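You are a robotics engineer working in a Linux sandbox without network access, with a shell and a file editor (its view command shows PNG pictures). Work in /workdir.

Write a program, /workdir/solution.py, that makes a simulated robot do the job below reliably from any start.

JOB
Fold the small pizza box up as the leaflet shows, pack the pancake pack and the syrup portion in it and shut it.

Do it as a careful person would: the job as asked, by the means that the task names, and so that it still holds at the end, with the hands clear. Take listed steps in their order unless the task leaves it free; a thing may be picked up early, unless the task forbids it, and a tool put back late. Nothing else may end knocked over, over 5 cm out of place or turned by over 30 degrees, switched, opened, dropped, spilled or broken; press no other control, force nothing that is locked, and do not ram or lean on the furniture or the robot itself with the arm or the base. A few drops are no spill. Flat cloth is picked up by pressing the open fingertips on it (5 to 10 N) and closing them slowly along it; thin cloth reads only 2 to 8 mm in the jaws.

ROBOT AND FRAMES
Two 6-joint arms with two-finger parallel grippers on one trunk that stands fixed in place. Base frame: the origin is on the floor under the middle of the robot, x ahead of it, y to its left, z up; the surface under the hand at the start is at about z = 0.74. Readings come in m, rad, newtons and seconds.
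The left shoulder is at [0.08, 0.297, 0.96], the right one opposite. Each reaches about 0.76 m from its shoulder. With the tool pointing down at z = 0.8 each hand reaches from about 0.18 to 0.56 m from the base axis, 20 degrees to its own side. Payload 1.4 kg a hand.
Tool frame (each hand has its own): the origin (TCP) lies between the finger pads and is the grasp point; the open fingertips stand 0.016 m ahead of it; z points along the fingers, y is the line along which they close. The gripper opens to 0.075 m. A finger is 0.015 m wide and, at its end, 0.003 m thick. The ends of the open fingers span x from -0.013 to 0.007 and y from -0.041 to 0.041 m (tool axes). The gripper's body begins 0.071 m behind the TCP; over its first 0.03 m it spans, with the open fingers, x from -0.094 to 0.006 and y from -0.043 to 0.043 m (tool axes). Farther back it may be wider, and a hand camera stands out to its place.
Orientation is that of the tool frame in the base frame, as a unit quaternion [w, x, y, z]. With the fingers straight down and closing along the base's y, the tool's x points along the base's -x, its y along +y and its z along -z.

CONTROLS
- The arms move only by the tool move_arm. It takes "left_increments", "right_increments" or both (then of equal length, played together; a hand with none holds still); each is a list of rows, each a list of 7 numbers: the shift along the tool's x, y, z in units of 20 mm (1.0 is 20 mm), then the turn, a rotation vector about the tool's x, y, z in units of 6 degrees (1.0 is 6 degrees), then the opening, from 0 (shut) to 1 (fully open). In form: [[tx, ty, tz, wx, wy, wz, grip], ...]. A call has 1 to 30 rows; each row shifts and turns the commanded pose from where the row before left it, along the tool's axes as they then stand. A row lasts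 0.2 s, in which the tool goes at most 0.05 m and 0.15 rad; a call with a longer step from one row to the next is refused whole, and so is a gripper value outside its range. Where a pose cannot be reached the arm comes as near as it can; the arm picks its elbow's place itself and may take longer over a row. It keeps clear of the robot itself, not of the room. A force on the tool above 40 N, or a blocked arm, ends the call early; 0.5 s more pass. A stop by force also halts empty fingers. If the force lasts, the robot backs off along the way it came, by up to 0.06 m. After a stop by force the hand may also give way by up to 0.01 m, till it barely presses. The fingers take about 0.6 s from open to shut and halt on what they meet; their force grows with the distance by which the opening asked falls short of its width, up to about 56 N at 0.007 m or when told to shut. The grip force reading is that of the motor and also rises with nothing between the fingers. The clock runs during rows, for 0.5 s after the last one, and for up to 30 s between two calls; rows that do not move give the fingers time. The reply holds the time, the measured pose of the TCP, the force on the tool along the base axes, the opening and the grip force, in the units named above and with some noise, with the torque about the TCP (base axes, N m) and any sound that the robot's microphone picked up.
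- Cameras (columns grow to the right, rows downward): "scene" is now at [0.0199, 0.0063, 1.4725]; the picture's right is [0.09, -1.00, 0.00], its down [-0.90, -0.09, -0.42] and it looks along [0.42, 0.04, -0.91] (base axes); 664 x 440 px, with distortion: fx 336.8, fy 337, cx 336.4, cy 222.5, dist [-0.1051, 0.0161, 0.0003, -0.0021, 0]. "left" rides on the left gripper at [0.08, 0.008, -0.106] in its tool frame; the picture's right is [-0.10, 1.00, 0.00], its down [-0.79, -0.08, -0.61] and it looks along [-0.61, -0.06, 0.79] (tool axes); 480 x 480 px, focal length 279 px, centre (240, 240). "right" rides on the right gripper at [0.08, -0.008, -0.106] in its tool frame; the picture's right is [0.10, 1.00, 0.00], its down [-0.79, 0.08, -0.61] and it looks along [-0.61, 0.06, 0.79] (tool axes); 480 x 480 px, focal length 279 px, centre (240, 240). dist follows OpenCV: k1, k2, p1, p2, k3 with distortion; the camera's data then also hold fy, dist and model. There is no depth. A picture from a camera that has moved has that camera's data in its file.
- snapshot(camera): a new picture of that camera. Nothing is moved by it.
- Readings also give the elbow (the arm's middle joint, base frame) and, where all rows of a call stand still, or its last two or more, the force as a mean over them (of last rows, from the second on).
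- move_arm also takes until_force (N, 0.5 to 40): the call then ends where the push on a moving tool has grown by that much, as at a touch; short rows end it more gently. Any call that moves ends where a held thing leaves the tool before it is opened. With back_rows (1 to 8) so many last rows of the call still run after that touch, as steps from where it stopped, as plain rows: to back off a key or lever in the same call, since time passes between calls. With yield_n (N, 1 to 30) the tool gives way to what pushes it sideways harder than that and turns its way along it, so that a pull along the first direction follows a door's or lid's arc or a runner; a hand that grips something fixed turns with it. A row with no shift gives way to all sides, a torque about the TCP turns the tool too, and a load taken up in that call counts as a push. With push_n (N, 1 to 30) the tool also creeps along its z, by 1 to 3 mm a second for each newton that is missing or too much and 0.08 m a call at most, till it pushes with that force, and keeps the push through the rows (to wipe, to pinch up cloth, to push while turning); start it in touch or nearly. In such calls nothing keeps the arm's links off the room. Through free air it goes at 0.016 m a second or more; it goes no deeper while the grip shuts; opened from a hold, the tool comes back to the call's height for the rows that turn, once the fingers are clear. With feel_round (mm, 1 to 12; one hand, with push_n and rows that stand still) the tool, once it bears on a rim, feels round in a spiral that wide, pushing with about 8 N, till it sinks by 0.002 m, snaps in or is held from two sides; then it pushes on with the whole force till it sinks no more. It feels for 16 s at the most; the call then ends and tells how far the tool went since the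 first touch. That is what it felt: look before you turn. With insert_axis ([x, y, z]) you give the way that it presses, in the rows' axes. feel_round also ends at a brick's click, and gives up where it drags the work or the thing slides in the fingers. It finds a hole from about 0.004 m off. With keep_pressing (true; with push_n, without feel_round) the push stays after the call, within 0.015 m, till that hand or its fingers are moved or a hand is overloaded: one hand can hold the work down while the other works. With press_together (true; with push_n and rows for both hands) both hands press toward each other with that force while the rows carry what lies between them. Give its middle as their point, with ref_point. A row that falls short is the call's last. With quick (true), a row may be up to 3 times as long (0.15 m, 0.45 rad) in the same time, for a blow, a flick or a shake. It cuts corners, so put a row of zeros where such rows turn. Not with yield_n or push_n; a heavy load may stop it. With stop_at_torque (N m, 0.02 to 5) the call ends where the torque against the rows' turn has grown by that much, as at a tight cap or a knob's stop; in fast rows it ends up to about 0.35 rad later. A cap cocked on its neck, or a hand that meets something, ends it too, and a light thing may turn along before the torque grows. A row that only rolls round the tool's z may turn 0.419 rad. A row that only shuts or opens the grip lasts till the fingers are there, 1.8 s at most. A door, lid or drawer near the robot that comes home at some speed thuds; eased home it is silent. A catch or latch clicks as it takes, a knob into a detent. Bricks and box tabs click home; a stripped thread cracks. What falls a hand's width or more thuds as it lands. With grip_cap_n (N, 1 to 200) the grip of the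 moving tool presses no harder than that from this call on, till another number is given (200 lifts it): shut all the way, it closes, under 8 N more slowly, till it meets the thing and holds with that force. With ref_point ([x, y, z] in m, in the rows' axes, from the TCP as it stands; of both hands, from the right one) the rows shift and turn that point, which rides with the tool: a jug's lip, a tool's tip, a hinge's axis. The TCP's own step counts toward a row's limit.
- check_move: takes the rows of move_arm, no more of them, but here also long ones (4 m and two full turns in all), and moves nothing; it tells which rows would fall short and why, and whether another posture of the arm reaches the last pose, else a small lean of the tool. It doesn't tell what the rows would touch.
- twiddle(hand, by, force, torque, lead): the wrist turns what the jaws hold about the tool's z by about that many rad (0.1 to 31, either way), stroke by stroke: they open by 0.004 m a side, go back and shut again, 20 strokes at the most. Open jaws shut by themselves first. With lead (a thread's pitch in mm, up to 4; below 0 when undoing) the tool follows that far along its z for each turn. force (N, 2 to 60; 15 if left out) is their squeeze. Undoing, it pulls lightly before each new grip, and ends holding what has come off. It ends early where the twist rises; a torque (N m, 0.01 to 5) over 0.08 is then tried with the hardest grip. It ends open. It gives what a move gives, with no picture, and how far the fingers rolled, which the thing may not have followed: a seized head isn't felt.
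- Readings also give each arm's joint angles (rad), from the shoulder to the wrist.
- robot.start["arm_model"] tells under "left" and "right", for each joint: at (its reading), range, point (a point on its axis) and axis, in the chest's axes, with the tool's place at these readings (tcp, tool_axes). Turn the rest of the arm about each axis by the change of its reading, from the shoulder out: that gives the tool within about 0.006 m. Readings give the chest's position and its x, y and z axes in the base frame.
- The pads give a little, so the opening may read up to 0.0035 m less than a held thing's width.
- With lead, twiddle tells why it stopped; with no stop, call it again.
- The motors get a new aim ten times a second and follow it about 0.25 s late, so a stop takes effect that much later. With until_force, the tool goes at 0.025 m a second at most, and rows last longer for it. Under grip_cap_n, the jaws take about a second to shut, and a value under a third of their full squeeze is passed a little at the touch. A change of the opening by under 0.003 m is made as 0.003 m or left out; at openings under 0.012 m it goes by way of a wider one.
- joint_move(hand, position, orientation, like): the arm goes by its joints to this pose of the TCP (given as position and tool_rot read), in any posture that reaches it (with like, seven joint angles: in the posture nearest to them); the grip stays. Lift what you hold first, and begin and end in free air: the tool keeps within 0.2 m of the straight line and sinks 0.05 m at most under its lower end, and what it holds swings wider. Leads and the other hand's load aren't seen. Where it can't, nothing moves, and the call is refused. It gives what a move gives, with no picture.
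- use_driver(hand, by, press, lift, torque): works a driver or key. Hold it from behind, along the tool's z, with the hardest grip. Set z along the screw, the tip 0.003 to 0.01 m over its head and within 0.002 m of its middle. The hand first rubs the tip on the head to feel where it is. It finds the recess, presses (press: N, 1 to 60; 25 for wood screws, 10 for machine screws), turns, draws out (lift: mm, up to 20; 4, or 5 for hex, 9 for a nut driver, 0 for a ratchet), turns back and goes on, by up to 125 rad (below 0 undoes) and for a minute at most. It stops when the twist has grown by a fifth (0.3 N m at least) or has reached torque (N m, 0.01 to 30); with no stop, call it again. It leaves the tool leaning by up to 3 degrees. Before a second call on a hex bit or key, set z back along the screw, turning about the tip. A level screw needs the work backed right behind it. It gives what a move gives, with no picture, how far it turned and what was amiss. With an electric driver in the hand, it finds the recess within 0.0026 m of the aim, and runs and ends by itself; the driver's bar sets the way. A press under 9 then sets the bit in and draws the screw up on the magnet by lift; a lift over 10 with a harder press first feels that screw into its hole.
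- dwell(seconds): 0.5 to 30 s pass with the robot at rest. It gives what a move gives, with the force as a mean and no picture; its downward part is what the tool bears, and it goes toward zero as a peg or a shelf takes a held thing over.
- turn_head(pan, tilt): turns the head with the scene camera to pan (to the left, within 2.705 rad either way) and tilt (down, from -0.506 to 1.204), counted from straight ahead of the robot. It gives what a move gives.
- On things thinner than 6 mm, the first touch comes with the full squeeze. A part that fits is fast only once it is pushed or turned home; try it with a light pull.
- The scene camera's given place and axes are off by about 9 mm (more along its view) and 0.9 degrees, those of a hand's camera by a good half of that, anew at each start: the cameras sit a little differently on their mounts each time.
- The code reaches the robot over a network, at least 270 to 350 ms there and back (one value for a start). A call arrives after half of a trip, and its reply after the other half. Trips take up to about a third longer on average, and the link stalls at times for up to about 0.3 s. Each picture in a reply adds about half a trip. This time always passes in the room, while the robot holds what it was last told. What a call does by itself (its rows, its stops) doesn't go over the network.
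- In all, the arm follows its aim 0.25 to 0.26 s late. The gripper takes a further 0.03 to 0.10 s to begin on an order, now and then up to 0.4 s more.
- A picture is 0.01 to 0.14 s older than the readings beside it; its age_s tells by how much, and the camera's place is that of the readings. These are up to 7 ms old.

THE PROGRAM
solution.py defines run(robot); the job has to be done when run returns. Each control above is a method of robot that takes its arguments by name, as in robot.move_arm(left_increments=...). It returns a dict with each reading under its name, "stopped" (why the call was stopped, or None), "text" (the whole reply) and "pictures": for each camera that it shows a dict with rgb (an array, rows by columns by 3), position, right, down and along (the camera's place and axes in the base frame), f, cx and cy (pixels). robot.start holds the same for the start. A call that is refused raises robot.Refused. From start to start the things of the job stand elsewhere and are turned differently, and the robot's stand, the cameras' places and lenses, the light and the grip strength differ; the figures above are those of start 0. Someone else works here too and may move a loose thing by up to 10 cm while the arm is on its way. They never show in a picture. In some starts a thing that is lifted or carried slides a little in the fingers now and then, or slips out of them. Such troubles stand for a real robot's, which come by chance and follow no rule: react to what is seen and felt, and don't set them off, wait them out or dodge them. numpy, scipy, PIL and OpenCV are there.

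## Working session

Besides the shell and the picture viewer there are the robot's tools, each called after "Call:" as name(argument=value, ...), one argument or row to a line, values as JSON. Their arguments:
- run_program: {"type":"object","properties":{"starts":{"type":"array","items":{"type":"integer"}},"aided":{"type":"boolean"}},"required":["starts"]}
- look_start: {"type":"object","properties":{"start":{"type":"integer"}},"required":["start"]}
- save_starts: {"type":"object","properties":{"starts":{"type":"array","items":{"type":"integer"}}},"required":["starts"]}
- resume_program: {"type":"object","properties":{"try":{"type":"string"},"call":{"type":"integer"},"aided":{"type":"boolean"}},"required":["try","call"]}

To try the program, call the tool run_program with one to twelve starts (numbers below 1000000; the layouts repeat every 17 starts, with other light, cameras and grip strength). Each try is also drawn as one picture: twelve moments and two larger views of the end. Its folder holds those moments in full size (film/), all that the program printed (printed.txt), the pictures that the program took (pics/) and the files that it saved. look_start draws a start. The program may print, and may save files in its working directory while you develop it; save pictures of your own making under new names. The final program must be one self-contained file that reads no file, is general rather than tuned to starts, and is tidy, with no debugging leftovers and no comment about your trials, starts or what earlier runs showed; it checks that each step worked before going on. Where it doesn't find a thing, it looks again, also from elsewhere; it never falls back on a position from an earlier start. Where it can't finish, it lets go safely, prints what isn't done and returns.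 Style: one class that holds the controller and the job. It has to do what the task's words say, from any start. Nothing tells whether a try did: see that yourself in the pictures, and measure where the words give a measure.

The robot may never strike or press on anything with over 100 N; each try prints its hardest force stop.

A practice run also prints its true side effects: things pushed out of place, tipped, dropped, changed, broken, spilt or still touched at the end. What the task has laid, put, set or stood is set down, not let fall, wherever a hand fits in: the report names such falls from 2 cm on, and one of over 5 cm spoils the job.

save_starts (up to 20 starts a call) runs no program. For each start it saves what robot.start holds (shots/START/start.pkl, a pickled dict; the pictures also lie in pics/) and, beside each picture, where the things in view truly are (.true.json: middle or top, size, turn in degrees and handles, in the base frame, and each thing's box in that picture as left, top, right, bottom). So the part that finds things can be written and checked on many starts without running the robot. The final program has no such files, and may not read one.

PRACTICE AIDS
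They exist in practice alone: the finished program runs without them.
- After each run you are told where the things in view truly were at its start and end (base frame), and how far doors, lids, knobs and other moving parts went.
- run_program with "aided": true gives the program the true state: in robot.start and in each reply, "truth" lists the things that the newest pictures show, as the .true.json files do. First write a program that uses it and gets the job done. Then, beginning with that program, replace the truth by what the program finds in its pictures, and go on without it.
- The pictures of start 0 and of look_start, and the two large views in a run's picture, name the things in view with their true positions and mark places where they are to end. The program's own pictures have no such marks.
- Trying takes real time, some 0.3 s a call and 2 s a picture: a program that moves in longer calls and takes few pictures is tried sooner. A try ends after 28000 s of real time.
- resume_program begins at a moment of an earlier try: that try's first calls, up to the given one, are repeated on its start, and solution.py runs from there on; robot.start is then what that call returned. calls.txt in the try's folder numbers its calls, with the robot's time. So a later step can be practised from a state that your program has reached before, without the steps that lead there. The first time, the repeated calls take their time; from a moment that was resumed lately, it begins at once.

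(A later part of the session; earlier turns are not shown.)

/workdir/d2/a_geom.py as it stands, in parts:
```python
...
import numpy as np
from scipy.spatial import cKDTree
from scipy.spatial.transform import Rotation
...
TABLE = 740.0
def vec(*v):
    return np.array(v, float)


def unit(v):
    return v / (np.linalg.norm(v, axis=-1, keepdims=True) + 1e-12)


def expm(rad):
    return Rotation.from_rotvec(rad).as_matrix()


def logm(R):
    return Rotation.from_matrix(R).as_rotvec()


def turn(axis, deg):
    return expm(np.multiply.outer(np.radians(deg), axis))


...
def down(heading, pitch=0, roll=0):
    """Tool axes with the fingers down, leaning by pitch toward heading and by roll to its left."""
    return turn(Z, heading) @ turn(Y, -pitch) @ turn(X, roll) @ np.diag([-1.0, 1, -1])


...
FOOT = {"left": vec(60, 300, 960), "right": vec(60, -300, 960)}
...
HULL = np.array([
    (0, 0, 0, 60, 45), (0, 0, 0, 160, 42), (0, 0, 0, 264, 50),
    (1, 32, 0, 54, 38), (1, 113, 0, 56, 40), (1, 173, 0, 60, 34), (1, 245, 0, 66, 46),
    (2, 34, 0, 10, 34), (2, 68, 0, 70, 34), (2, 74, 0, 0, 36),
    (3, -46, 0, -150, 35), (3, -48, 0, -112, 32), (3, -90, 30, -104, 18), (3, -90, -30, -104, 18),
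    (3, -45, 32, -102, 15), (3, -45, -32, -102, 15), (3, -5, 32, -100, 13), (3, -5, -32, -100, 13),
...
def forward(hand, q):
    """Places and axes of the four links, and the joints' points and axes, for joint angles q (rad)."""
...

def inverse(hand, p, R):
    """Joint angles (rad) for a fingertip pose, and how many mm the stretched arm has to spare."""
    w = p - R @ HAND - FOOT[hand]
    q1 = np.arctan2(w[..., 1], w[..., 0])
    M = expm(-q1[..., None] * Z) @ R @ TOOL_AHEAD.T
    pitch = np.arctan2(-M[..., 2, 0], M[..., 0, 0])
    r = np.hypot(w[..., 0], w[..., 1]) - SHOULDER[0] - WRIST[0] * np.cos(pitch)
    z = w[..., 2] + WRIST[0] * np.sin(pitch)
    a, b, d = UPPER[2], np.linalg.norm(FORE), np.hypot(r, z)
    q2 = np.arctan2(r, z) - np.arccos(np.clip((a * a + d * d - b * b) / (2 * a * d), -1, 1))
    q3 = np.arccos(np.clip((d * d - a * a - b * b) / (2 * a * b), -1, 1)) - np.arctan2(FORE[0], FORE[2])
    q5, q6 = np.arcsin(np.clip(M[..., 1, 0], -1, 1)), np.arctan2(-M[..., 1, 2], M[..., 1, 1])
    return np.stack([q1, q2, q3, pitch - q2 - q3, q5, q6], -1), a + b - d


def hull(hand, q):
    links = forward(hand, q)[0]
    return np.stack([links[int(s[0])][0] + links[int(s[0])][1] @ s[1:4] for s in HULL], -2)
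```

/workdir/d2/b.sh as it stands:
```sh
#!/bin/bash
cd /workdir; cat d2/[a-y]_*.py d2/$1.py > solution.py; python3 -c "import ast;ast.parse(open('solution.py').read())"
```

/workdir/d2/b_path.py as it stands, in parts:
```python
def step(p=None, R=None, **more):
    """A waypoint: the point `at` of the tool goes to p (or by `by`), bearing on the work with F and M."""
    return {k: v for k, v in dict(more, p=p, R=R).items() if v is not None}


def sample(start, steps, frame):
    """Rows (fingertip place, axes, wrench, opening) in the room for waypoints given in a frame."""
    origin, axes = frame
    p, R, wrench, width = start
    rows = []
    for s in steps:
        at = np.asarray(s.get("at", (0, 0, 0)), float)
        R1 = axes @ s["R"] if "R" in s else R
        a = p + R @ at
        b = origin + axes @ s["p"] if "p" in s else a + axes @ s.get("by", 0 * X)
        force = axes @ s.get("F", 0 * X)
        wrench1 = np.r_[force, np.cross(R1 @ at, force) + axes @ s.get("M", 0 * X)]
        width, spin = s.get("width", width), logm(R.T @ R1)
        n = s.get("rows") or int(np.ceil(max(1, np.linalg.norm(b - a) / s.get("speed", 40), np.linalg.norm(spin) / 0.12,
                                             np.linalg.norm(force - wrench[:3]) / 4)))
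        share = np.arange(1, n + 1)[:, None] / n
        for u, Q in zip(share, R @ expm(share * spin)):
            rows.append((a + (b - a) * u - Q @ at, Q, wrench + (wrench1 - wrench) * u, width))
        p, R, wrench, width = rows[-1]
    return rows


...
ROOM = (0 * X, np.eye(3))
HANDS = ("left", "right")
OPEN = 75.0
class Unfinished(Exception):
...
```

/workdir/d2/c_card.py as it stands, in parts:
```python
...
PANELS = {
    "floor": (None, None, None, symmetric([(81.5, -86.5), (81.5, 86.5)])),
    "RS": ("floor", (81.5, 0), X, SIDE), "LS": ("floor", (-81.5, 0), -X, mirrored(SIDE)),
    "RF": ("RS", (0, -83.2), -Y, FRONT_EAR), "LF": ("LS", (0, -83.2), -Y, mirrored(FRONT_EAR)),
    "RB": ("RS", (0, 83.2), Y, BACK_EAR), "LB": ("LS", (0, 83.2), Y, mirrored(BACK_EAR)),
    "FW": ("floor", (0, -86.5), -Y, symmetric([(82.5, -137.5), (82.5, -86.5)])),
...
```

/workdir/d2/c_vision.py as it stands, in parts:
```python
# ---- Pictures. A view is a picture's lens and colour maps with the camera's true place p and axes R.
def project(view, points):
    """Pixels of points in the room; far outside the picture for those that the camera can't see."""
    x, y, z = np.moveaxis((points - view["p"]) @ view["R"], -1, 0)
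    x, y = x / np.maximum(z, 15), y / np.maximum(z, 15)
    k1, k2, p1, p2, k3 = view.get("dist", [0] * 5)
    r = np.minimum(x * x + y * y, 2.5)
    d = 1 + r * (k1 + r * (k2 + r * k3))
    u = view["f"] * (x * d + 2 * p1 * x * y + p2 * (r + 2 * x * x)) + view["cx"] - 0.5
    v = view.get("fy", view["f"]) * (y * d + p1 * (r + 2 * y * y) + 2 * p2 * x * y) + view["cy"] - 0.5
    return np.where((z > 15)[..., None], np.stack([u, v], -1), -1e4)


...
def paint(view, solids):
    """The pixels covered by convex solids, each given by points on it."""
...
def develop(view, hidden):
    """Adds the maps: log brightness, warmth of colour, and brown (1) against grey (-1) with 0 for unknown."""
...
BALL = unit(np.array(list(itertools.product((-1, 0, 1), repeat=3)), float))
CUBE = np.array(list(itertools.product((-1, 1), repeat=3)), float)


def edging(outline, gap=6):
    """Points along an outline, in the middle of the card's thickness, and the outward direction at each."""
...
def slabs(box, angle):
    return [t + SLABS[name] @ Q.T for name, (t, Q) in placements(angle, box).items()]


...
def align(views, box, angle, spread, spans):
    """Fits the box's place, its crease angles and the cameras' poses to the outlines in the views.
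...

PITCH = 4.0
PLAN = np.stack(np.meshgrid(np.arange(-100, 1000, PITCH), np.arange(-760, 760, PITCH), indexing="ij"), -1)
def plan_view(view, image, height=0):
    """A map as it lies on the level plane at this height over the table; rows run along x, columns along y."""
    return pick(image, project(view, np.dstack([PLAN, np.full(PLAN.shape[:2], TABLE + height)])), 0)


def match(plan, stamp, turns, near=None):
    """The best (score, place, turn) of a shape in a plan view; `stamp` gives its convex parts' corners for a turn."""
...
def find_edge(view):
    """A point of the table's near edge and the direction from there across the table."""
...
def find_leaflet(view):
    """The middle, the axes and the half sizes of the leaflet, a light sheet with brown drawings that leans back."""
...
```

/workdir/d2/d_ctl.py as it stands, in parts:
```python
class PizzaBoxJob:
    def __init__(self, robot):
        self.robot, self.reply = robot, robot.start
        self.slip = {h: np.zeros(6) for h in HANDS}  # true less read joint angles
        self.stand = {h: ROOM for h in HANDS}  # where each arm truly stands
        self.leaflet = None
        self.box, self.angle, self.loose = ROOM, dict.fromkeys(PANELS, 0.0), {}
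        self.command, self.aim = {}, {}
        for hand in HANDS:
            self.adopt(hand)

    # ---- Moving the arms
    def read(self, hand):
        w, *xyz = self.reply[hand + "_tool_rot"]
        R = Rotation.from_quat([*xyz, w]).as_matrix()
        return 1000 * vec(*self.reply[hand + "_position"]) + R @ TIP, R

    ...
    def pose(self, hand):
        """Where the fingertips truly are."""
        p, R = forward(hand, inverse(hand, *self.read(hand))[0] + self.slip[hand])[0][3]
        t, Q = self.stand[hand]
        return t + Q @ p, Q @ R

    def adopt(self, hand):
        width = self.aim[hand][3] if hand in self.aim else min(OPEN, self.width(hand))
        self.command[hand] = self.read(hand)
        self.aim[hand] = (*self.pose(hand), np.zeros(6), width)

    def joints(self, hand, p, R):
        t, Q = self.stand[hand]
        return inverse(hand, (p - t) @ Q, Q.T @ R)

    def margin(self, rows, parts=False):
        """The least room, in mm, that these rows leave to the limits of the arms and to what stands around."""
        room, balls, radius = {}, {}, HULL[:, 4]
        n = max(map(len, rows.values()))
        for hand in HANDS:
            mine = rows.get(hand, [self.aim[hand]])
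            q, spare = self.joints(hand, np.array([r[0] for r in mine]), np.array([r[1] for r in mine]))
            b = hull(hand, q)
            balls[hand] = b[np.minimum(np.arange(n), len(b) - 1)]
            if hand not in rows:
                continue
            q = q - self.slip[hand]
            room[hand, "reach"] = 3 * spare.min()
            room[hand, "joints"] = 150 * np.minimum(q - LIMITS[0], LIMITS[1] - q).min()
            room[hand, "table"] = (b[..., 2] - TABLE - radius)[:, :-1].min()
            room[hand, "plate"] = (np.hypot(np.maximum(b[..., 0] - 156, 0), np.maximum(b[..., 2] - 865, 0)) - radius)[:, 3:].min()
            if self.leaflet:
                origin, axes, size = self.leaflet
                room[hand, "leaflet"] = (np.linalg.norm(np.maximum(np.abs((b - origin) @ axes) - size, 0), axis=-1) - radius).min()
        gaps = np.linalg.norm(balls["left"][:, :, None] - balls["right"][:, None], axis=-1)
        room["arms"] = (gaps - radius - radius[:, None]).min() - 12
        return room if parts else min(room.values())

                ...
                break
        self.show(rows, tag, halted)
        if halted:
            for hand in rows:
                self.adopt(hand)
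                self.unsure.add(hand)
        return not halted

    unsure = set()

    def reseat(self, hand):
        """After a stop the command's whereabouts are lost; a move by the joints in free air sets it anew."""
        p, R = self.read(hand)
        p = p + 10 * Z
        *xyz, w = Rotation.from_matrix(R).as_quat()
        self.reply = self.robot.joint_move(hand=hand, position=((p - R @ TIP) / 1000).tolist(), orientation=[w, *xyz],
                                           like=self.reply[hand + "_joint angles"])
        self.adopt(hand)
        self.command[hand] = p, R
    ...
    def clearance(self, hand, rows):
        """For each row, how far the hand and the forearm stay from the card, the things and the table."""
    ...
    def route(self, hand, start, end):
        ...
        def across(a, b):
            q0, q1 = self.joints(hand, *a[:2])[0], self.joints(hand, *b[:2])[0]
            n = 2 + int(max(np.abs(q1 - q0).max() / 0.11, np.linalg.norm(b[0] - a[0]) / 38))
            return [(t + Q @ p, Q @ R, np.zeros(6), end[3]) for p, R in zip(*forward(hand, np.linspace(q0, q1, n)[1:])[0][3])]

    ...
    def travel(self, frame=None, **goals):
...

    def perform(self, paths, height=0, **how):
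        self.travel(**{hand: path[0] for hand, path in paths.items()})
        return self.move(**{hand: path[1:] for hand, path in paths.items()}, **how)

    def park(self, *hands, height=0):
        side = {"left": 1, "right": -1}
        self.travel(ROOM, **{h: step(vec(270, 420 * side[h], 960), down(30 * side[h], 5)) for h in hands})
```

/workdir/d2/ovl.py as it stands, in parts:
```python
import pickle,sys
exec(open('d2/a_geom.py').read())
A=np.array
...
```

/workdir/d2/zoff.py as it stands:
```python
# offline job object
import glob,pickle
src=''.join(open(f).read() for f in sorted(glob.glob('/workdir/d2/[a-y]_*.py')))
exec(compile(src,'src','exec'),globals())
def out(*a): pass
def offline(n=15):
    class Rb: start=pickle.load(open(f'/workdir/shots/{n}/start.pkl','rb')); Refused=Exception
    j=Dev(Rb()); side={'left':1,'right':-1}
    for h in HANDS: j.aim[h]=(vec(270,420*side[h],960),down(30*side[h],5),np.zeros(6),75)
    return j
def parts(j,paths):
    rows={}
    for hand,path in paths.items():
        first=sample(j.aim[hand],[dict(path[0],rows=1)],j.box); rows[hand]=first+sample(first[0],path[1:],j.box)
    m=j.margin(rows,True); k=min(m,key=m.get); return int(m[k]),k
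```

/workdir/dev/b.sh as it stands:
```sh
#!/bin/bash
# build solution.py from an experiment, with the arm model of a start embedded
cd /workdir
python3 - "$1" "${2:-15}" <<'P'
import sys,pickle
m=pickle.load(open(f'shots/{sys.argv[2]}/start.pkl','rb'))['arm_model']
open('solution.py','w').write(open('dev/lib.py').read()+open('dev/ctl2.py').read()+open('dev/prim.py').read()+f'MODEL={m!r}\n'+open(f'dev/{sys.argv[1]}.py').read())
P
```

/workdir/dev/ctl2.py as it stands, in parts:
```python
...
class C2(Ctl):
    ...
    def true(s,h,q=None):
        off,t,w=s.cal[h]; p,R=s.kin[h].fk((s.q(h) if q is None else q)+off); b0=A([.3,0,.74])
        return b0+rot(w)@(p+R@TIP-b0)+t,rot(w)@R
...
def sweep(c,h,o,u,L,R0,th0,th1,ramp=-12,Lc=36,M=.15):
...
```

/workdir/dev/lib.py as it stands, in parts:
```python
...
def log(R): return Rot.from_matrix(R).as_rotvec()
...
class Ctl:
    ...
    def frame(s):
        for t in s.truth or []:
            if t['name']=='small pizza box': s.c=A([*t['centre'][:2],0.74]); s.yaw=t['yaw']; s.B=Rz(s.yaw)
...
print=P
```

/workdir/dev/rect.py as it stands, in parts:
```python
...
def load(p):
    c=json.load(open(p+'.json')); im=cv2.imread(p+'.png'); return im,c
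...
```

```bash
cd /workdir/d2/old; for f in e18 e19 e21; do echo "--- $f"; cat $f.py; done; cat /workdir/dev/cal2.py; cat /workdir/tmp/v1.py; cat /workdir/start0/pics/000_left.json; python3 -c "
import pickle
s=pickle.load(open('/workdir/shots/15/start.pkl','rb')); print({k:(v if k not in('pictures','arm_model','text') else '') for k,v in s.items()}); print({k:v for k,v in s['pictures']['scene'].items() if k!='rgb'})"
```

```text
--- e18
def carry(j,c,yaw):
    j.move(tag='carry',cap=20,left=j.carried(j.tray_grip(),c,yaw)); j.see(False)
def thing(j,n):
    t=j.things[n]; return vec(*t['centre'])*1000,t['yaw'],vec(*t['size'])*1000
def experiment(j):
    j.back('066',36)
    carry(j,(415,60),155); j.see()
    j.move(left=[step(width=40,rows=3),step(by=60*Z)])
    j.fetch('left',thing(j,'pancake pack'),(-28,6),(90,-90),52,5); j.park('left'); j.see()
    j.fetch('right',thing(j,'syrup portion'),(38,6),(180,0),48,5); j.see()
    j.perform({'left':j.pin('left',vec(0,-84,56),turn(X,35)@down(180,10),14)},tag='hold'); j.see(False)
    far=lambda *a,**k:j.cradle(-1,*a,24,-1,**k)
    first=far(j.angle['BW'],j.angle['LID'],148,70,rolled=.5,gap=30)
    j.perform({'right':[dict(first,p=first['p']+vec(0,30,-22)),dict(first,speed=10)]},tag='touch'); j.see()
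    for a in ((55,14,146,55),(75,18,146,40),(90,22,148,22)):
        j.move(tag='shove',right=[far(*a,rolled=.5,gap=30,speed=15,F=1.*hinge(Y,a[0]+a[1])[1])]); j.see(False)
    j.move(tag='ridge',right=[j.ridge(34,30,20,35,speed=8)]); j.see()
    j.move(tag='ridge',right=[j.ridge(34,30,20,speed=8,F=-1.5*Z)]); j.see()
    j.unpin('left')
    j.perform({'left':[j.nudge(34,30,20,35),j.nudge(34,30,20,12,speed=10)]},tag='near'); j.see(); j.snap('left','right')
    j.move(tag='close',right=[j.ridge(34,30,rows=5,F=vec(2,0,-1.5))],left=[j.nudge(34,30,20,rows=5,F=-3*X)]); j.see()
    for l in (38,44,50,58):
        j.move(tag='L%d'%l,right=[j.ridge(l,30,rows=3,F=vec(2,0,-1.5))],left=[j.nudge(l,30,20,rows=3,F=-3*X)]); j.see(l>45)
    j.snap('left','right')
--- e19
def experiment(j):
    j.back('070',28); F=lambda l,x=0:1.*hinge(Y,90+l)[1]+x*X
    far=lambda l,x=0,**k:j.cradle(-1,90,l,128,5-(l-34),29,-1,F=F(l,x),**k)
    near=lambda l,x=0,**k:j.cradle(1,90,l,128,50-(l-34),45,1,F=F(l,-x),**k)
    j.move(tag='cradle',right=[far(34,rolled=.4,gap=30,speed=8)]); j.see()
    j.unpin('left'); j.see(); out(j.state())
    first=near(34,gap=30,rolled=.7)
    j.perform({'left':[dict(first,p=first['p']-30*hinge(Y,124)[1],F=0*X),dict(first,speed=10)]},tag='near'); j.see(); j.snap('left','right')
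    j.move(tag='close',right=[far(34,2,rows=5),far(34,4,rows=3)],left=[near(34,2,rows=5),near(34,4,rows=3)]); j.snap('scene','left','right')
    for l in (42,50,60):
        j.move(tag='L%d'%l,right=[far(l,4,rows=3)],left=[near(l,4,rows=3)]); j.snap('scene')
    j.move(tag='off',left=[near(60,gap=30,rows=4)],right=[far(60,gap=30,rows=4)]); j.snap('scene')
    j.move(tag='off',left=[step(by=vec(20,20,50))]); j.see()
    j.move(tag='off',right=[far(45,gap=30,rolled=.5,speed=5)]); j.see()
    j.move(tag='off',right=[far(30,gap=30,rolled=.5,speed=5)]); j.see()
--- e21
def experiment(j):
    j.back('075',17)
    F=lambda l,f,n=2:n*hinge(Y,90+l)[1]+f*Y
    j.move(tag='L85',left=[j.lip(85,15,rows=3,F=F(85,0,3))]); j.snap('scene')
    j.move(tag='roll',left=[j.lip(86,15,15,roll=12,rows=4,F=F(86,0,4))]); j.snap('scene')
    j.move(tag='roll',left=[j.lip(90,15,15,roll=-3,rows=4,F=F(90,0,6)),step(F=-12*Z,rows=3)]); j.snap('scene','left')
    j.move(tag='off',left=[step(F=-4*Z),step(rows=2),step(by=50*Z,speed=10)],right=[j.backstop(36,20,rows=4),step(by=vec(0,20,60))]); j.see()
    j.park('right'); j.park('left'); j.see(); out(j.state())
    j.reply=j.robot.dwell(seconds=20); j.see(); j.show({},'dwell',0)
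    j.travel(left=step(vec(20,-100,110),down(150,10),width=75)); j.snap('left')
    j.travel(left=step(vec(60,0,110),down(180,20),width=75)); j.snap('left'); j.park('left')
exec(open('/workdir/dev/lib.py').read().replace('print=P',''));exec(open('/workdir/dev/vis.py').read())
import glob,sys
from scipy.optimize import least_squares
L=pickle.load(open(glob.glob('runs/008*/log.pkl')[0],'rb')); D=pickle.load(open('tmp/cal.pkl','rb'))
for h in ('left','right'):
    k=Kin(L['model'][h]); S=[]
    for (hh,r,cmd,p,R,cp,cR,n,e) in D:
        if hh!=h: continue
        tp,tR=A(r[h+'_position']),q2R(r[h+'_tool_rot'])
        q=A(r[h+'_joint angles'])[[0,1,3,4,5,6]]; q,_=k.ik(tp,tR,q); qc,_=k.ik(*cmd[h],q)
        S.append((q,(q-qc)*A([80,80,80,10,10,10]),p,R,tR.T@(cp-tp),tR.T@cR,np.linalg.norm(r[h+'_ft_force'])>4.5 or r[h+'_position'][2]<0.762))
    mp=np.mean([s[4] for s in S],0); mR=Rot.from_matrix([s[5] for s in S]).mean().as_matrix()
    print(h,'mount',mp,np.std([s[4] for s in S],0)); print(mR)
    def res(x,S,mode):
        o=[]
        for q,tau,p,R,_,_,ct in S:
            qq=q+x[:6]
            if 'sag' in mode:
                p_,R_,Pj,X=k.fk(q,True)
                pts=[(Pj[1]+Pj[2])/2,(Pj[2]+Pj[3])/2,Pj[4],(Pj[5]*2+p_)/3]; ms=[1.4,1.0,0.5,1.0]
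                g=A([sum(m*np.cross(pt-Pj[j],[0,0,-9.81])@X[j] for m,pt,jj in zip(ms,pts,[1,2,3,5]) if jj>=j) for j in range(6)])
                qq=qq+x[18:24]*g*0.1
            if 'ext' in mode: qq=qq+x[24:30]*tau*0.1
            if 'gain' in mode: qq=qq+x[30:36]*(q-S[0][0])
            a,Q=k.fk(qq); cp=a+Q@(mp+x[6:9]); cR=Q@rot(x[9:12])@mR
            b0=A([0.3,0,0.74]); cp=b0+rot(x[15:18])@(cp-b0)+x[12:15]; cR=rot(x[15:18])@cR
            t=mR.T@(A([0,0,.016])-mp)
            o+=list((cp+cR@t-p-R@t)*1000)+list(np.degrees(log(cR@R.T))*3)
        return np.r_[o,x/A([.05]*6+[.006]*3+[.01]*3+[.0007]*3+[.0005,.0005,.004]+[.3]*12+[0.03]*6)*0.5]
    for mode,SS in [('',[s for s in S if not s[6]]),('sag',[s for s in S if not s[6]]),('sag gain',[s for s in S if not s[6]]),('sag ext',S)]:
        f=least_squares(res,np.zeros(36),args=(SS,mode),x_scale=0.01); e=f.fun[:-36].reshape(-1,6)
        print(mode,len(SS),'rms mm',e[:,:3].std(0).round(2),'deg',(e[:,3:].std(0)/3).round(2),'max',np.abs(e[:,:3]).max().round(1)); x=f.x
        print('  off',np.degrees(x[:6]).round(1),'cam',(x[6:9]*1000).round(1),np.degrees(x[9:12]).round(1),'base',(x[12:15]*1000).round(1),np.degrees(x[15:18]).round(1),'sag',x[18:24].round(3),'ext',x[24:30].round(3),x[30:].round(3))
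exec(open('/workdir/d2/zoff.py').read()); import time,json
ims=[]
for n in range(17):
    j=offline(n); s=j.robot.start; pic=s['pictures']['scene']; v=dict(pic,name='scene')
    u,_,w=np.linalg.svd(np.c_[pic['right'],pic['down'],pic['along']]); v.update(p=1000*vec(*pic['position']),R=u@w)
    solids=[]
    for h in HANDS:
        b=hull(h,j.joints(h,*j.pose(h))[0]); solids+=[c+(r+8)*BALL for c,r in zip(b,HULL[:,4])]
    develop(v,paint(v,solids)); t=time.time()
    e=find_edge(v); t1=time.time(); lf=find_leaflet(v); t2=time.time()
    flat=dict.fromkeys(PANELS,0.)
    sc,p,yaw=match(plan_view(v,v['brown']),lambda a:slabs((0*X,turn(Z,a)),flat),np.arange(0,360,4)); t3=time.time()
    box,ang,q,H=align([v],(p,turn(Z,yaw)),flat,dict(box=(30,8),scene=(7,.7)),(6,4,3,2,2)); t4=time.time()
    T=[x for x in json.load(open(f'shots/{n}/pics/000_scene.true.json'))['things'] if x['name']=='small pizza box'][0]
    print(n,I(e[0][:1]),'%.0f'%np.degrees(np.arctan2(e[1][1],e[1][0])),I(lf[0]),'%.2f %.2f'%(sc,q),I(box[0][:2]-1000*vec(*T['centre'][:2])),'%.1f'%wrap(np.degrees(np.arctan2(box[1][1,0],box[1][0,0]))-T['yaw']),'t %.1f %.1f %.1f %.2f'%(t1-t,t2-t1,t3-t2,t4-t3))
    im=pic['rgb'][...,::-1].copy(); im[v['brown']==0]//=2
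    def line(P,c): cv2.polylines(im,[np.int32(project(v,P))],False,c,1)
    line(e[0]+np.linspace(-400,400,20)[:,None]*np.cross(Z,e[1]),(0,0,255))
    line(lf[0]+np.array([(-1,-1,-1),(-1,0,-1),(-1,1,-1),(-1,1,1),(-1,-1,1),(-1,-1,-1)])*lf[2]@lf[1].T,(255,0,0))
    cs,_=cv2.findContours(paint(v,slabs(box,ang)),0,1); cv2.drawContours(im,cs,-1,(0,255,0),1)
    ims.append(cv2.resize(im[:330,80:580],(400,264),interpolation=cv2.INTER_AREA))
ims+=[0*ims[0]]*3
cv2.imwrite('tmp/a.png',np.vstack([np.hstack(ims[i:i+5]) for i in range(0,20,5)]))
{"position": [0.2165, 0.268, 1.1346], "right": [0.0972, 0.9952, 0.0028], "down": [0.7864, -0.0785, 0.6127], "along": [0.6099, -0.0573, -0.7903], "f": 279.0, "cx": 240.0, "cy": 240.0, "age_s": 0.029}{'stopped': None, 'text': '', 'time_s': 0.0, 'left_position': [0.2436, 0.4844, 1.0245], 'left_tool_rot': [0.001, 0.0, 1.0, 0.006], 'left_ft_force': [0.6, 0.5, 0.0], 'left_moment': [0.02, -0.03, 0.01], 'left_grip_width': 0.075, 'left_finger_force': 0.1, 'left_joint angles': [-0.675, 0.084, 0.0, 1.562, 1.487, 1.58, -0.675], 'left_elbow': [0.0931, 0.326, 1.2229], 'right_position': [0.2776, -0.4389, 0.9753], 'right_tool_rot': [0.001, 0.004, 1.0, -0.008], 'right_ft_force': [1.5, 0.5, 0.4], 'right_moment': [0.01, -0.01, 0.0], 'right_grip_width': 0.075, 'right_finger_force': 0.1, 'right_joint angles': [-0.482, 0.086, 0.0, 1.756, 1.293, 1.585, -0.473], 'right_elbow': [0.097, -0.3199, 1.2229], 'chest position': [-0.0002, -0.0001, 0.9601], 'chest axes': [[1.0, -0.0004, 0.0], [0.0004, 1.0, 0.0], [0.0, 0.0, 1.0]], 'head pan, tilt': [0.131, 1.122], 'pictures': '', 'arm_model': ''}
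{'position': array([0.0205, 0.0087, 1.4732]), 'right': array([ 0.1306, -0.9914,  0.    ]), 'down': array([-0.8935, -0.1177, -0.4334]), 'along': array([ 0.4297,  0.0566, -0.9012]), 'f': 322.4, 'cx': 336.4, 'cy': 222.5, 'fy': 322.5, 'dist': array([-0.1051,  0.0161,  0.0003, -0.0021,  0.    ]), 'model': 'radial', 'age_s': 0.096}
```

```bash
cd /workdir; ls runs | tail -32 | tr '\n' ' '; for r in runs/0[4-7]*; do echo -n "$(basename $r):$(ls $r/pics 2>/dev/null| grep -c 'left.png')/$(ls $r/pics 2>/dev/null| grep -c 'right.png')/$(ls $r/pics 2>/dev/null| grep -c 'scene.png') "; done; cat d2/m.py; df -h . | tail -1
```

```text
046_start15 047_start15 048_start15 049_start15 050_start15 051_start15 052_start15 053_start15 054_start15 055_start15 056_start15 057_start15 058_start15 059_start15 060_start15 061_start15 062_start15 063_start15 064_start15 065_start15 066_start15 067_start15 068_start15 069_start15 070_start15 071_start15 072_start15 073_start15 074_start15 075_start15 076_start15 077_start15 040_start15:6/2/3 041_start15:6/2/3 042_start15:1/2/2 043_start15:1/1/2 044_start15:1/3/3 045_start15:0/0/2 046_start15:1/3/3 047_start15:1/1/2 048_start15:1/1/2 049_start15:3/0/3 050_start15:0/0/4 051_start15:0/0/3 052_start15:0/0/1 053_start15:0/0/2 054_start15:0/0/1 055_start15:0/0/3 056_start15:0/0/2 057_start15:0/0/3 058_start15:0/0/2 059_start15:0/0/1 060_start15:0/0/5 061_start15:0/0/9 062_start15:0/0/13 063_start15:0/0/13 064_start15:2/0/10 065_start15:1/0/19 066_start15:0/0/17 067_start15:0/0/1 068_start15:0/0/10 069_start15:1/1/8 070_start15:0/0/6 071_start15:2/2/7 072_start15:0/1/1 073_start15:0/0/10 074_start15:2/2/12 075_start15:3/1/13 076_start15:3/0/7 077_start15:0/0/3 import sys,glob,cv2,numpy as np
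# montage of a run's pictures: m.py run [pattern] [cols] [height]
d=sorted(glob.glob(f'/workdir/runs/{sys.argv[1]}*'))[-1]; pats=(sys.argv[2] if len(sys.argv)>2 else '').split(',')
fs=[f for f in sorted(glob.glob(d+'/pics/*.png')) if any(p in f.split('/')[-1] for p in pats)]; cols=int(sys.argv[3]) if len(sys.argv)>3 else 4; H=int(sys.argv[4]) if len(sys.argv)>4 else 360
ims=[]
for f in fs:
    im=cv2.imread(f)
    if im.shape[1]>500: im=im[20:400,140:520]
    im=cv2.resize(im,(H,H),interpolation=cv2.INTER_CUBIC if H>im.shape[0] else cv2.INTER_AREA); cv2.putText(im,f.split('/')[-1][:-4],(4,14),0,.5,(0,255,255),1); ims.append(im)
ims+=[0*ims[0]]*(-len(ims)%cols)
cv2.imwrite('/workdir/tmp/a.png',np.vstack([np.hstack(ims[i:i+cols]) for i in range(0,len(ims),cols)]))
/dev/vda        252G  2.4G   79G   3% /
```

```bash
cd /workdir; python3 - <<'E'
import cv2,glob,numpy as np
g=lambda r,c:sorted(glob.glob(f'runs/{r}*/pics/*{c}.png'))
fs=[g('046','right')[1],g('049','left')[0],g('049','left')[1],g('074','left')[0],g('074','right')[0]]
ims=[cv2.imread(f) for f in fs]
s=cv2.imread(g('070','scene')[1])[70:310,200:440]; ims.append(cv2.resize(s,(480,480),interpolation=cv2.INTER_CUBIC))
cv2.imwrite('tmp/a.png',np.vstack([np.hstack(ims[:3]),np.hstack(ims[3:])]))
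E
```

```text
(no output)
```

View /workdir/tmp/a.png

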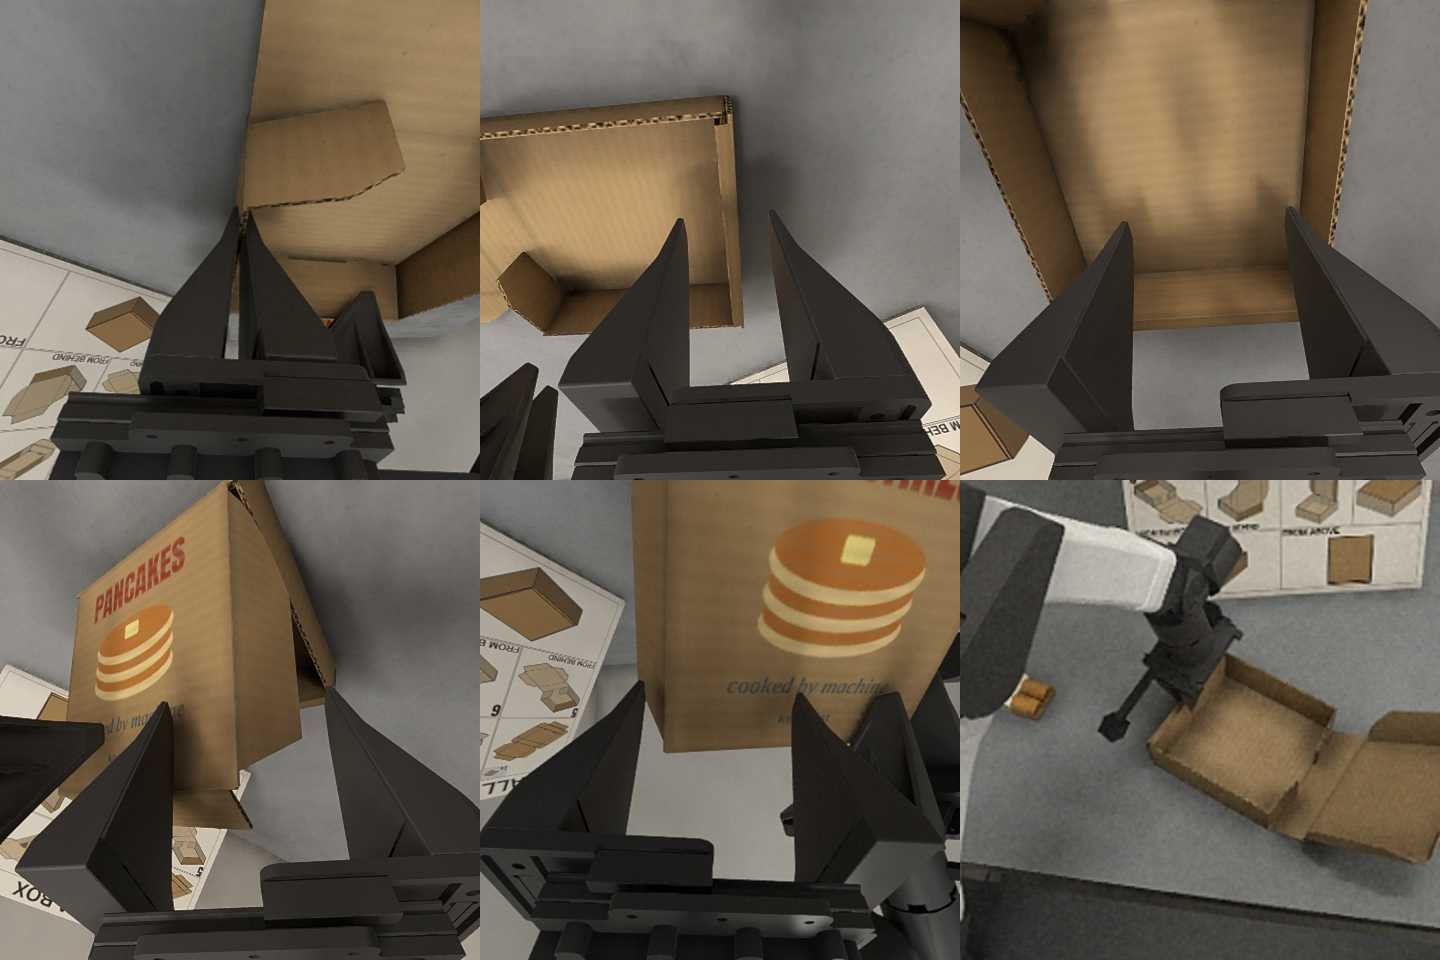

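```bash
cd /workdir; python3 - <<'E'
import json,pickle,glob
import numpy as np
for n in range(17):
    T={}
    for f in glob.glob(f'shots/{n}/pics/*.true.json'):
        for t in json.load(open(f))['things']: T[t['name']]=t
    if n==0: print(list(T)); print(T['pancake pack'],T['syrup portion'])
    b=T['small pizza box']; l=[t for k,t in T.items() if 'leaflet' in k][0]
    s=pickle.load(open(f'shots/{n}/start.pkl','rb'))
    print(n,b['centre'][2],l['centre'],l['yaw'],[ (T[k]['centre'][:2],T[k]['yaw']) if k in T else None for k in('pancake pack','syrup portion')],s['pictures']['left']['f'],s['pictures']['right']['f'],s['pictures']['scene']['f'])
print(l)
E
grep -n "snapshot" runs/077*/calls.txt | head -3
```

```text
['small pizza box', 'pancake pack', 'small pizza box inside', 'syrup portion', 'small pizza box wall top', 'small pizza box front wall', 'small pizza box inner wall', 'small pizza box right front ear', 'small pizza box left front ear', 'small pizza box right side', 'small pizza box left side', 'small pizza box lid flap', 'small pizza box back wall', 'small pizza box right back ear', 'small pizza box right lid wing', 'small pizza box left back ear']
{'name': 'pancake pack', 'centre': [0.305, 0.461, 0.751], 'size': [0.115, 0.052, 0.022], 'yaw': -123.0, 'tilt': 0, 'foot_top_z': [0.74, 0.762], 'box': [353, 47, 454, 136]} {'name': 'syrup portion', 'centre': [0.256, -0.355, 0.749], 'size': [0.048, 0.048, 0.018], 'yaw': -49.0, 'tilt': 0, 'foot_top_z': [0.74, 0.758]}
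1:1 0.2 s snapshot
6:6 19.9 s snapshot
22:22 97.9 s snapshotTraceback (most recent call last):
  File "<stdin>", line 8, in <module>
IndexError: list index out of range
```

```bash
cd /workdir; python3 - <<'E'
import json,pickle,glob
import numpy as np
for n in range(17):
    T={}
    for f in glob.glob(f'shots/{n}/pics/*.true.json'):
        for t in json.load(open(f))['things']: T[t['name']]=t
    b=T['small pizza box']; l=[t for k,t in T.items() if 'pizza box' not in k and k not in('pancake pack','syrup portion')]
    s=pickle.load(open(f'shots/{n}/start.pkl','rb'))
    print(n,b['centre'][2],[(t['name'][:12],t['centre'],t['yaw']) for t in l],[ (T[k]['centre'][:2],T[k]['yaw']) if k in T else None for k in('pancake pack','syrup portion')],s['pictures']['left']['f'],s['pictures']['right']['f'])
print(l, b)
E
grep -i "leaflet\|sheet" runs/077*/printed.txt runs/077*/*.json | head -5; ls runs/077*
```

```text
0 0.741 [] [([0.305, 0.461], -123.0), ([0.256, -0.355], -49.0)] 279.0 279.0
1 0.741 [] [([0.425, 0.231], 146.0), ([0.314, -0.401], -133.0)] 279.0 279.0
2 0.741 [] [([0.481, 0.466], -114.0), ([0.405, -0.284], -136.0)] 279.0 279.0
3 0.741 [] [([0.475, 0.456], 162.0), ([0.409, -0.278], 78.0)] 279.0 279.0
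4 0.741 [] [([0.368, 0.398], -38.0), ([0.554, -0.381], 137.0)] 279.0 279.0
5 0.741 [] [([0.358, 0.383], 145.0), ([0.565, -0.322], 81.0)] 279.0 279.0
6 0.741 [] [([0.412, 0.475], -28.0), ([0.363, -0.302], 160.0)] 279.0 279.0
7 0.741 [] [([0.457, 0.484], -104.0), ([0.323, -0.257], 85.0)] 279.0 279.0
8 0.741 [] [([0.466, 0.273], 180.0), ([0.527, -0.366], -149.0)] 279.0 279.0
9 0.741 [] [([0.577, 0.355], 29.0), ([0.444, -0.308], 153.0)] 279.0 279.0
10 0.741 [] [([0.477, 0.473], 40.0), ([0.381, -0.21], 176.0)] 279.0 279.0
11 0.741 [] [([0.491, 0.346], 150.0), ([0.427, -0.378], 17.0)] 279.0 279.0
12 0.741 [] [([0.467, 0.325], -112.0), ([0.289, -0.322], -51.0)] 279.0 279.0
13 0.741 [] [([0.473, 0.426], -148.0), ([0.408, -0.344], -165.0)] 279.0 279.0
14 0.741 [] [([0.472, 0.487], -125.0), ([0.507, -0.298], 35.0)] 279.0 279.0
15 0.741 [] [([0.451, 0.386], 76.0), ([0.339, -0.407], 131.0)] 279.0 279.0
16 0.741 [] [([0.557, 0.365], 176.0), ([0.565, -0.329], -49.0)] 279.0 279.0
[] {'name': 'small pizza box', 'centre': [0.512, 0.012, 0.741], 'size': [0.163, 0.173, 0.003], 'yaw': 151.0, 'tilt': 0, 'foot_top_z': [0.74, 0.743]}
calls.txt
film
film.png
log.pkl
out.txt
pics
printed.txt
solution.pygrep: runs/077*/*.json: No such file or directory
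```

```bash
cd /workdir/d2; python3 - <<'E'
import re
s=open('b_path.py').read()
s=s.replace('''    """Rows (fingertip place, axes, wrench, opening) in the room for waypoints given in a frame."""
    origin, axes = frame
    p, R, wrench, width = start
    rows = []
    for s in steps:
        at = np.asarray(s.get("at", (0, 0, 0)), float)
        R1 = axes @ s["R"] if "R" in s else R''','''    """Rows (fingertip place, axes, wrench, opening) in the room for waypoints in a frame, which may be a mirrored one."""
    origin, axes = frame
    p, R, wrench, width = start
    rows, mirror = [], mirroring(axes)
    for s in steps:
        at = mirror * s.get("at", 0)
        R1 = axes @ s["R"] * mirror if "R" in s else R''')
s=s.replace('''+ axes @ s.get("M", 0 * X)]''','''+ mirror[1] * axes @ s.get("M", 0 * X)]''')
s=s.replace('''def sample(''','''def mirroring(axes):
    return vec(1, np.sign(np.linalg.det(axes)), 1)


def sample(''')
open('b_path.py','w').write(s)

s=open('a_geom.py').read()
s=s.replace("from scipy.spatial import cKDTree","from scipy.optimize import least_squares\nfrom scipy.spatial import cKDTree")
open('a_geom.py','w').write(s)

s=open('d_ctl.py').read()
s=s.replace('''        self.stand = {h: ROOM for h in HANDS}  # where each arm truly stands
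        self.leaflet = None
        self.box, self.angle, self.loose = ROOM, dict.fromkeys(PANELS, 0.0), {}
        self.command, self.aim = {}, {}
        for hand in HANDS:
            self.adopt(hand)
''','''        self.skew = {name: np.zeros(6) for name in ("scene", *HANDS)}  # true less given pose of each camera
        self.leaflet = self.edge = None
        self.box, self.angle, self.loose = ROOM, dict.fromkeys(PANELS, 0.0), {}
        self.command, self.aim, self.mount, self.unsure = {}, {}, {}, set()
        for hand in HANDS:
            self.adopt(hand)
            (p, R), (c, C) = self.read(hand), given_pose(robot.start["pictures"][hand])
            self.mount[hand] = (c - p) @ R, R.T @ C
''')
s=s.replace('''        p, R = forward(hand, inverse(hand, *self.read(hand))[0] + self.slip[hand])[0][3]
        t, Q = self.stand[hand]
        return t + Q @ p, Q @ R
''','''        return forward(hand, inverse(hand, *self.read(hand))[0] + self.slip[hand])[0][3]
''')
s=s.replace('''    def joints(self, hand, p, R):
        t, Q = self.stand[hand]
        return inverse(hand, (p - t) @ Q, Q.T @ R)

''','')
s=s.replace('self.joints(','inverse(')
s=s.replace('''        t, Q = self.stand[hand]
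''','').replace('(t + Q @ p, Q @ R, np.zeros(6), end[3])','(p, R, np.zeros(6), end[3])')
s=s.replace('''    unsure = set()

''','').replace('paths, height=0, **how','paths, **how').replace('*hands, height=0','*hands')
open('d_ctl.py','w').write(s)

s=open('c_vision.py').read()
s=s.replace('''def project(''','''def given_pose(picture):
    u, _, v = np.linalg.svd(np.c_[picture["right"], picture["down"], picture["along"]])
    return 1000 * vec(*picture["position"]), u @ v


def project(''')
s=s.replace('''PITCH = 4.0''','''def sweep(view):
    """Turns a roughly known camera till the flat blank's points `inside` are brown and those `outside` are not."""
    pass


PITCH = 4.0''') if 0 else s
open('c_vision.py','w').write(s)
E
cat > e_see.py <<'E'

    # ---- Seeing

    def camera(self, name, given, slip, skew):
        """The true pose of a camera from the given one."""
        p, R = given
        if name in HANDS:
            c, C = self.mount[name]
            R = R @ C.T
            p, R = forward(name, inverse(name, p - R @ c, R)[0] + slip)[0][3]
            p, R = p + R @ c, R @ C
        return p + R @ skew[:3], R @ expm(skew[3:])

    def look(self, name):
        picture = self.robot.snapshot(camera=name)["pictures"][name]
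        view = dict(picture, name=name, given=given_pose(picture))
        view["p"], view["R"] = self.camera(name, view["given"], self.slip.get(name), self.skew[name])
        solids = []
        for hand in HANDS:
            p, R = self.pose(hand)
            solids += [p + (FINGER + self.width(hand) / 2 * Y) * (1, side, 1) @ R.T for side in (1, -1)] + [p + PALM @ R.T]
            if hand != name:
                solids += [c + (r + 3) * BALL for c, r in zip(hull(hand, inverse(hand, p, R)[0]), HULL[:, 4])]
        return develop(view, paint(view, solids))

    def survey(self):
        """Finds the table's edge, the leaflet and the flat blank with the arms out of the way."""
        for pan, tilt in ((0.05, 1.12), (0.05, 0.95), (0.4, 1.1), (-0.3, 1.1)):
            self.reply = self.robot.turn_head(pan=pan, tilt=tilt)
            view = self.look("scene")
            _, place, yaw = match(plan_view(view, view["brown"]), lambda spin: slabs((0 * X, turn(Z, spin)), self.angle), np.arange(0, 360, 4))
            box, _, share, _ = align([view], (place, turn(Z, yaw)), self.angle, dict(box=(30, 8), scene=(7, 0.7)), (6, 4, 3, 2, 2))
            if share > 0.6:
                self.box = box[0], box[1] * (vec(-1, 1, 1) if box[1][0, 0] > 0 else 1)
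                self.front, self.back = HANDS if box[1][0, 0] <= 0 else HANDS[::-1]
                self.edge, self.leaflet = find_edge(view), find_leaflet(view)
                return view
        raise Unfinished("the blank is not to be seen")

    def vantage(self, hand, target, swing, pitch, roll, distance):
        """The waypoint in the room from which a hand's camera has the target above its fingers."""
        ray = target - FOOT[hand]
        R = down(np.degrees(np.arctan2(ray[1], ray[0])) + swing, pitch, roll)
        return step(target - R @ (self.mount[hand][0] + distance * unit(vec(-0.35, 0, 1))), R, width=OPEN)

    def tour(self, hand):
        """Pictures of the blank from many sides."""
        views, (origin, axes) = [], self.box
        targets = sorted((origin + axes @ vec(x, y, 0) for x in (0, 60) for y in (-70, 20, 110, 200)),
                         key=lambda p: np.linalg.norm(p - FOOT[hand] * (0, 0.5, 1) - 400 * X))
        for way in ((0, 10, 0), (60, 10, 0), (35, 28, -25), (0, 10, -35), (-60, 10, 0), (-35, 28, 25), (0, 10, 35), (0, -15, 0), (0, 35, 0)):
            for distance, target in itertools.product((230, 280), targets):
                goal = self.vantage(hand, target, *way, distance)
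                rows = sample(self.aim[hand], [dict(goal, rows=1)], ROOM)
                if self.margin({hand: rows}) > 25 and self.clearance(hand, rows)[0] > 50:
                    self.travel(ROOM, **{hand: goal})
                    views.append(self.look(hand))
                    break
        self.park(hand)
        return views
E
cat > y_dev.py <<'E'

import pickle,time
np.set_printoptions(precision=0,suppress=True,linewidth=200)
SHORT={'right side':'RS','left side':'LS','right front ear':'RF','left front ear':'LF','right back ear':'RB','left back ear':'LB','front wall':'FW','wall top':'WT','inner wall':'IW','back wall':'BW','lid':'LID','right lid wing':'RW','left lid wing':'LW','lid flap':'FL'}
def out(*a): open('out.txt','a').write(' '.join(map(str,a)).replace('. ',' ').replace('.]',']').replace('np.float64','').replace('np.int64','')+'\n')
def I(v): return '['+' '.join(str(int(round(x))) for x in v)+']'
class Dev(PizzaBoxJob):
    def __init__(s,robot):
        s.logs=[]; s.T={k:0 for k in SHORT.values()}; s.things={}; s.ncall=0; s.fresh=set(); s.front,s.back=HANDS
        class Rb:
            start=robot.start; Refused=robot.Refused
            def __getattr__(_,k):
                def f(**a):
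                    r=getattr(robot,k)(**a); s.ncall+=1; s.absorb(r); s.last=r; return r
                return f
        s.absorb(robot.start)
        PizzaBoxJob.__init__(s,Rb())
    def absorb(s,r):
        s.fresh=set()
        for t in r.get('truth') or []:
            n=t['name'].replace('small pizza box ',''); s.things[n]=t; s.fresh.add(SHORT.get(n,n))
            if n in SHORT: s.T[SHORT[n]]=t['now']
    def trueangles(s):
        sw={'RS':'LS','RF':'LF','RB':'LB','RW':'LW'}; sw.update({v:k for k,v in sw.items()})
        return dict(s.T) if s.front=='left' else {sw.get(k,k):v for k,v in s.T.items()}
    def truebox(s):
        t=s.things['small pizza box']; return vec(t['centre'][0]*1000,t['centre'][1]*1000,TABLE),turn(Z,t['yaw'])*(1 if s.front=='left' else vec(-1,1,1))
    def memo(s): return pickle.loads(pickle.dumps({k:v for k,v in vars(s).items() if k not in('robot','logs','reply','last')}))
    def look(s,name):
        v=PizzaBoxJob.look(s,name)
        s.logs.append(dict(cam=name,n=s.ncall,pic=s.last['pictures'][name],r={k:x for k,x in s.reply.items() if k not in('pictures','truth','arm_model','text')},memo=s.memo()))
        return v
    def state(s):
        t=s.things.get('small pizza box')
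        if not t: return ''
        return 'box%s y%.0f%s '%(I(s.truebox()[0][:2]),t['yaw'],' t%s z%s'%(t['tilt'],t['centre'][2]) if t['tilt'] else '')+' '.join('%s%.0f'%(k,v) for k,v in s.trueangles().items() if abs(v)>1.9)
    def note(s,*a): out('  #',*a)
    def audit(s,rows):
        m=s.margin(rows,True); bad={('%s %s'%(k[0][0],k[1]) if k!='arms' else k):int(v) for k,v in m.items() if v<5}
        if bad: out('  tight',bad)
    def show(s,rows,tag,halted):
        r=s.reply; s.logs.append(dict(tag=tag,n=s.ncall,memo=s.memo(),r={k:v for k,v in r.items() if k not in('pictures','truth','text')}))
        if tag in('','travel') and not halted: return
        o='%s[%d]'%(tag,s.ncall); c,B=s.box
        for h in rows:
            p,R=s.pose(h); o+=' %s%s e%s F%s'%(h[0],I((p-c)@B),I((p-s.aim[h][0])@B),I(-vec(*r[h+'_ft_force'])@B))
            if s.width(h)>.5: o+=' w%.0f/%.0f'%(s.width(h),r[h+'_finger_force'])
            e=np.degrees(logm(R@s.aim[h][1].T))@B
            if abs(e).max()>2.5: o+=' r'+I(e)
        ex=[(k[:25],str(r[k])[:70]) for k in r if k not in s.robot.start and not any(w in k for w in('allow','mean','so far'))]
        out(o,'|',s.state(),ex or '',r['stopped'] or '')
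    def resume(s,run,n):
        import glob
        l=[l for l in pickle.load(open(glob.glob('/workdir/runs/%s*/log.pkl'%run)[0],'rb')) if l['n']<=n][-1]
        vars(s).update(l['memo']); s.ncall=n
    def save(s): pickle.dump(s.logs,open('log.pkl','wb'))
def run(robot):
    j=Dev(robot); t=time.time()
    try: experiment(j)
    except Unfinished as e: out('UNFINISHED',e)
    finally: out('END robot %.0f s, real %.0f s, cpu %.0f s, calls %d'%(j.reply['time_s'],time.time()-t,time.process_time(),j.ncall)); j.save()
E
python3 - <<'E'
s=open('/workdir/d2/c_vision.py').read()
s=s.replace('''CUBE = np.array(list(itertools.product((-1, 1), repeat=3)), float)
''','''CUBE = np.array(list(itertools.product((-1, 1), repeat=3)), float)
FINGER = np.array([(x, y, z) for z, xs, ys in ((1, (-9, 8), (-1, 5)), (-85, (-60, 9), (-1, 32))) for x in xs for y in ys], float)
PALM = vec(-44, 0, -104) + CUBE * (52, 50, 19)
''')
open('/workdir/d2/c_vision.py','w').write(s)
E
cat > e1.py <<'E'
def experiment(j):
    j.park(*HANDS); j.survey(); out(j.state(),I(j.box[0]),I(j.edge[0]),I(j.leaflet[0]),[k for k in j.last])
    for h in HANDS: out(h,len(j.tour(h)))
    j.look('scene'); j.look('left'); j.look('right'); out(j.state())
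E
cd ..; d2/b.sh e1
```

```text
(no output)
```

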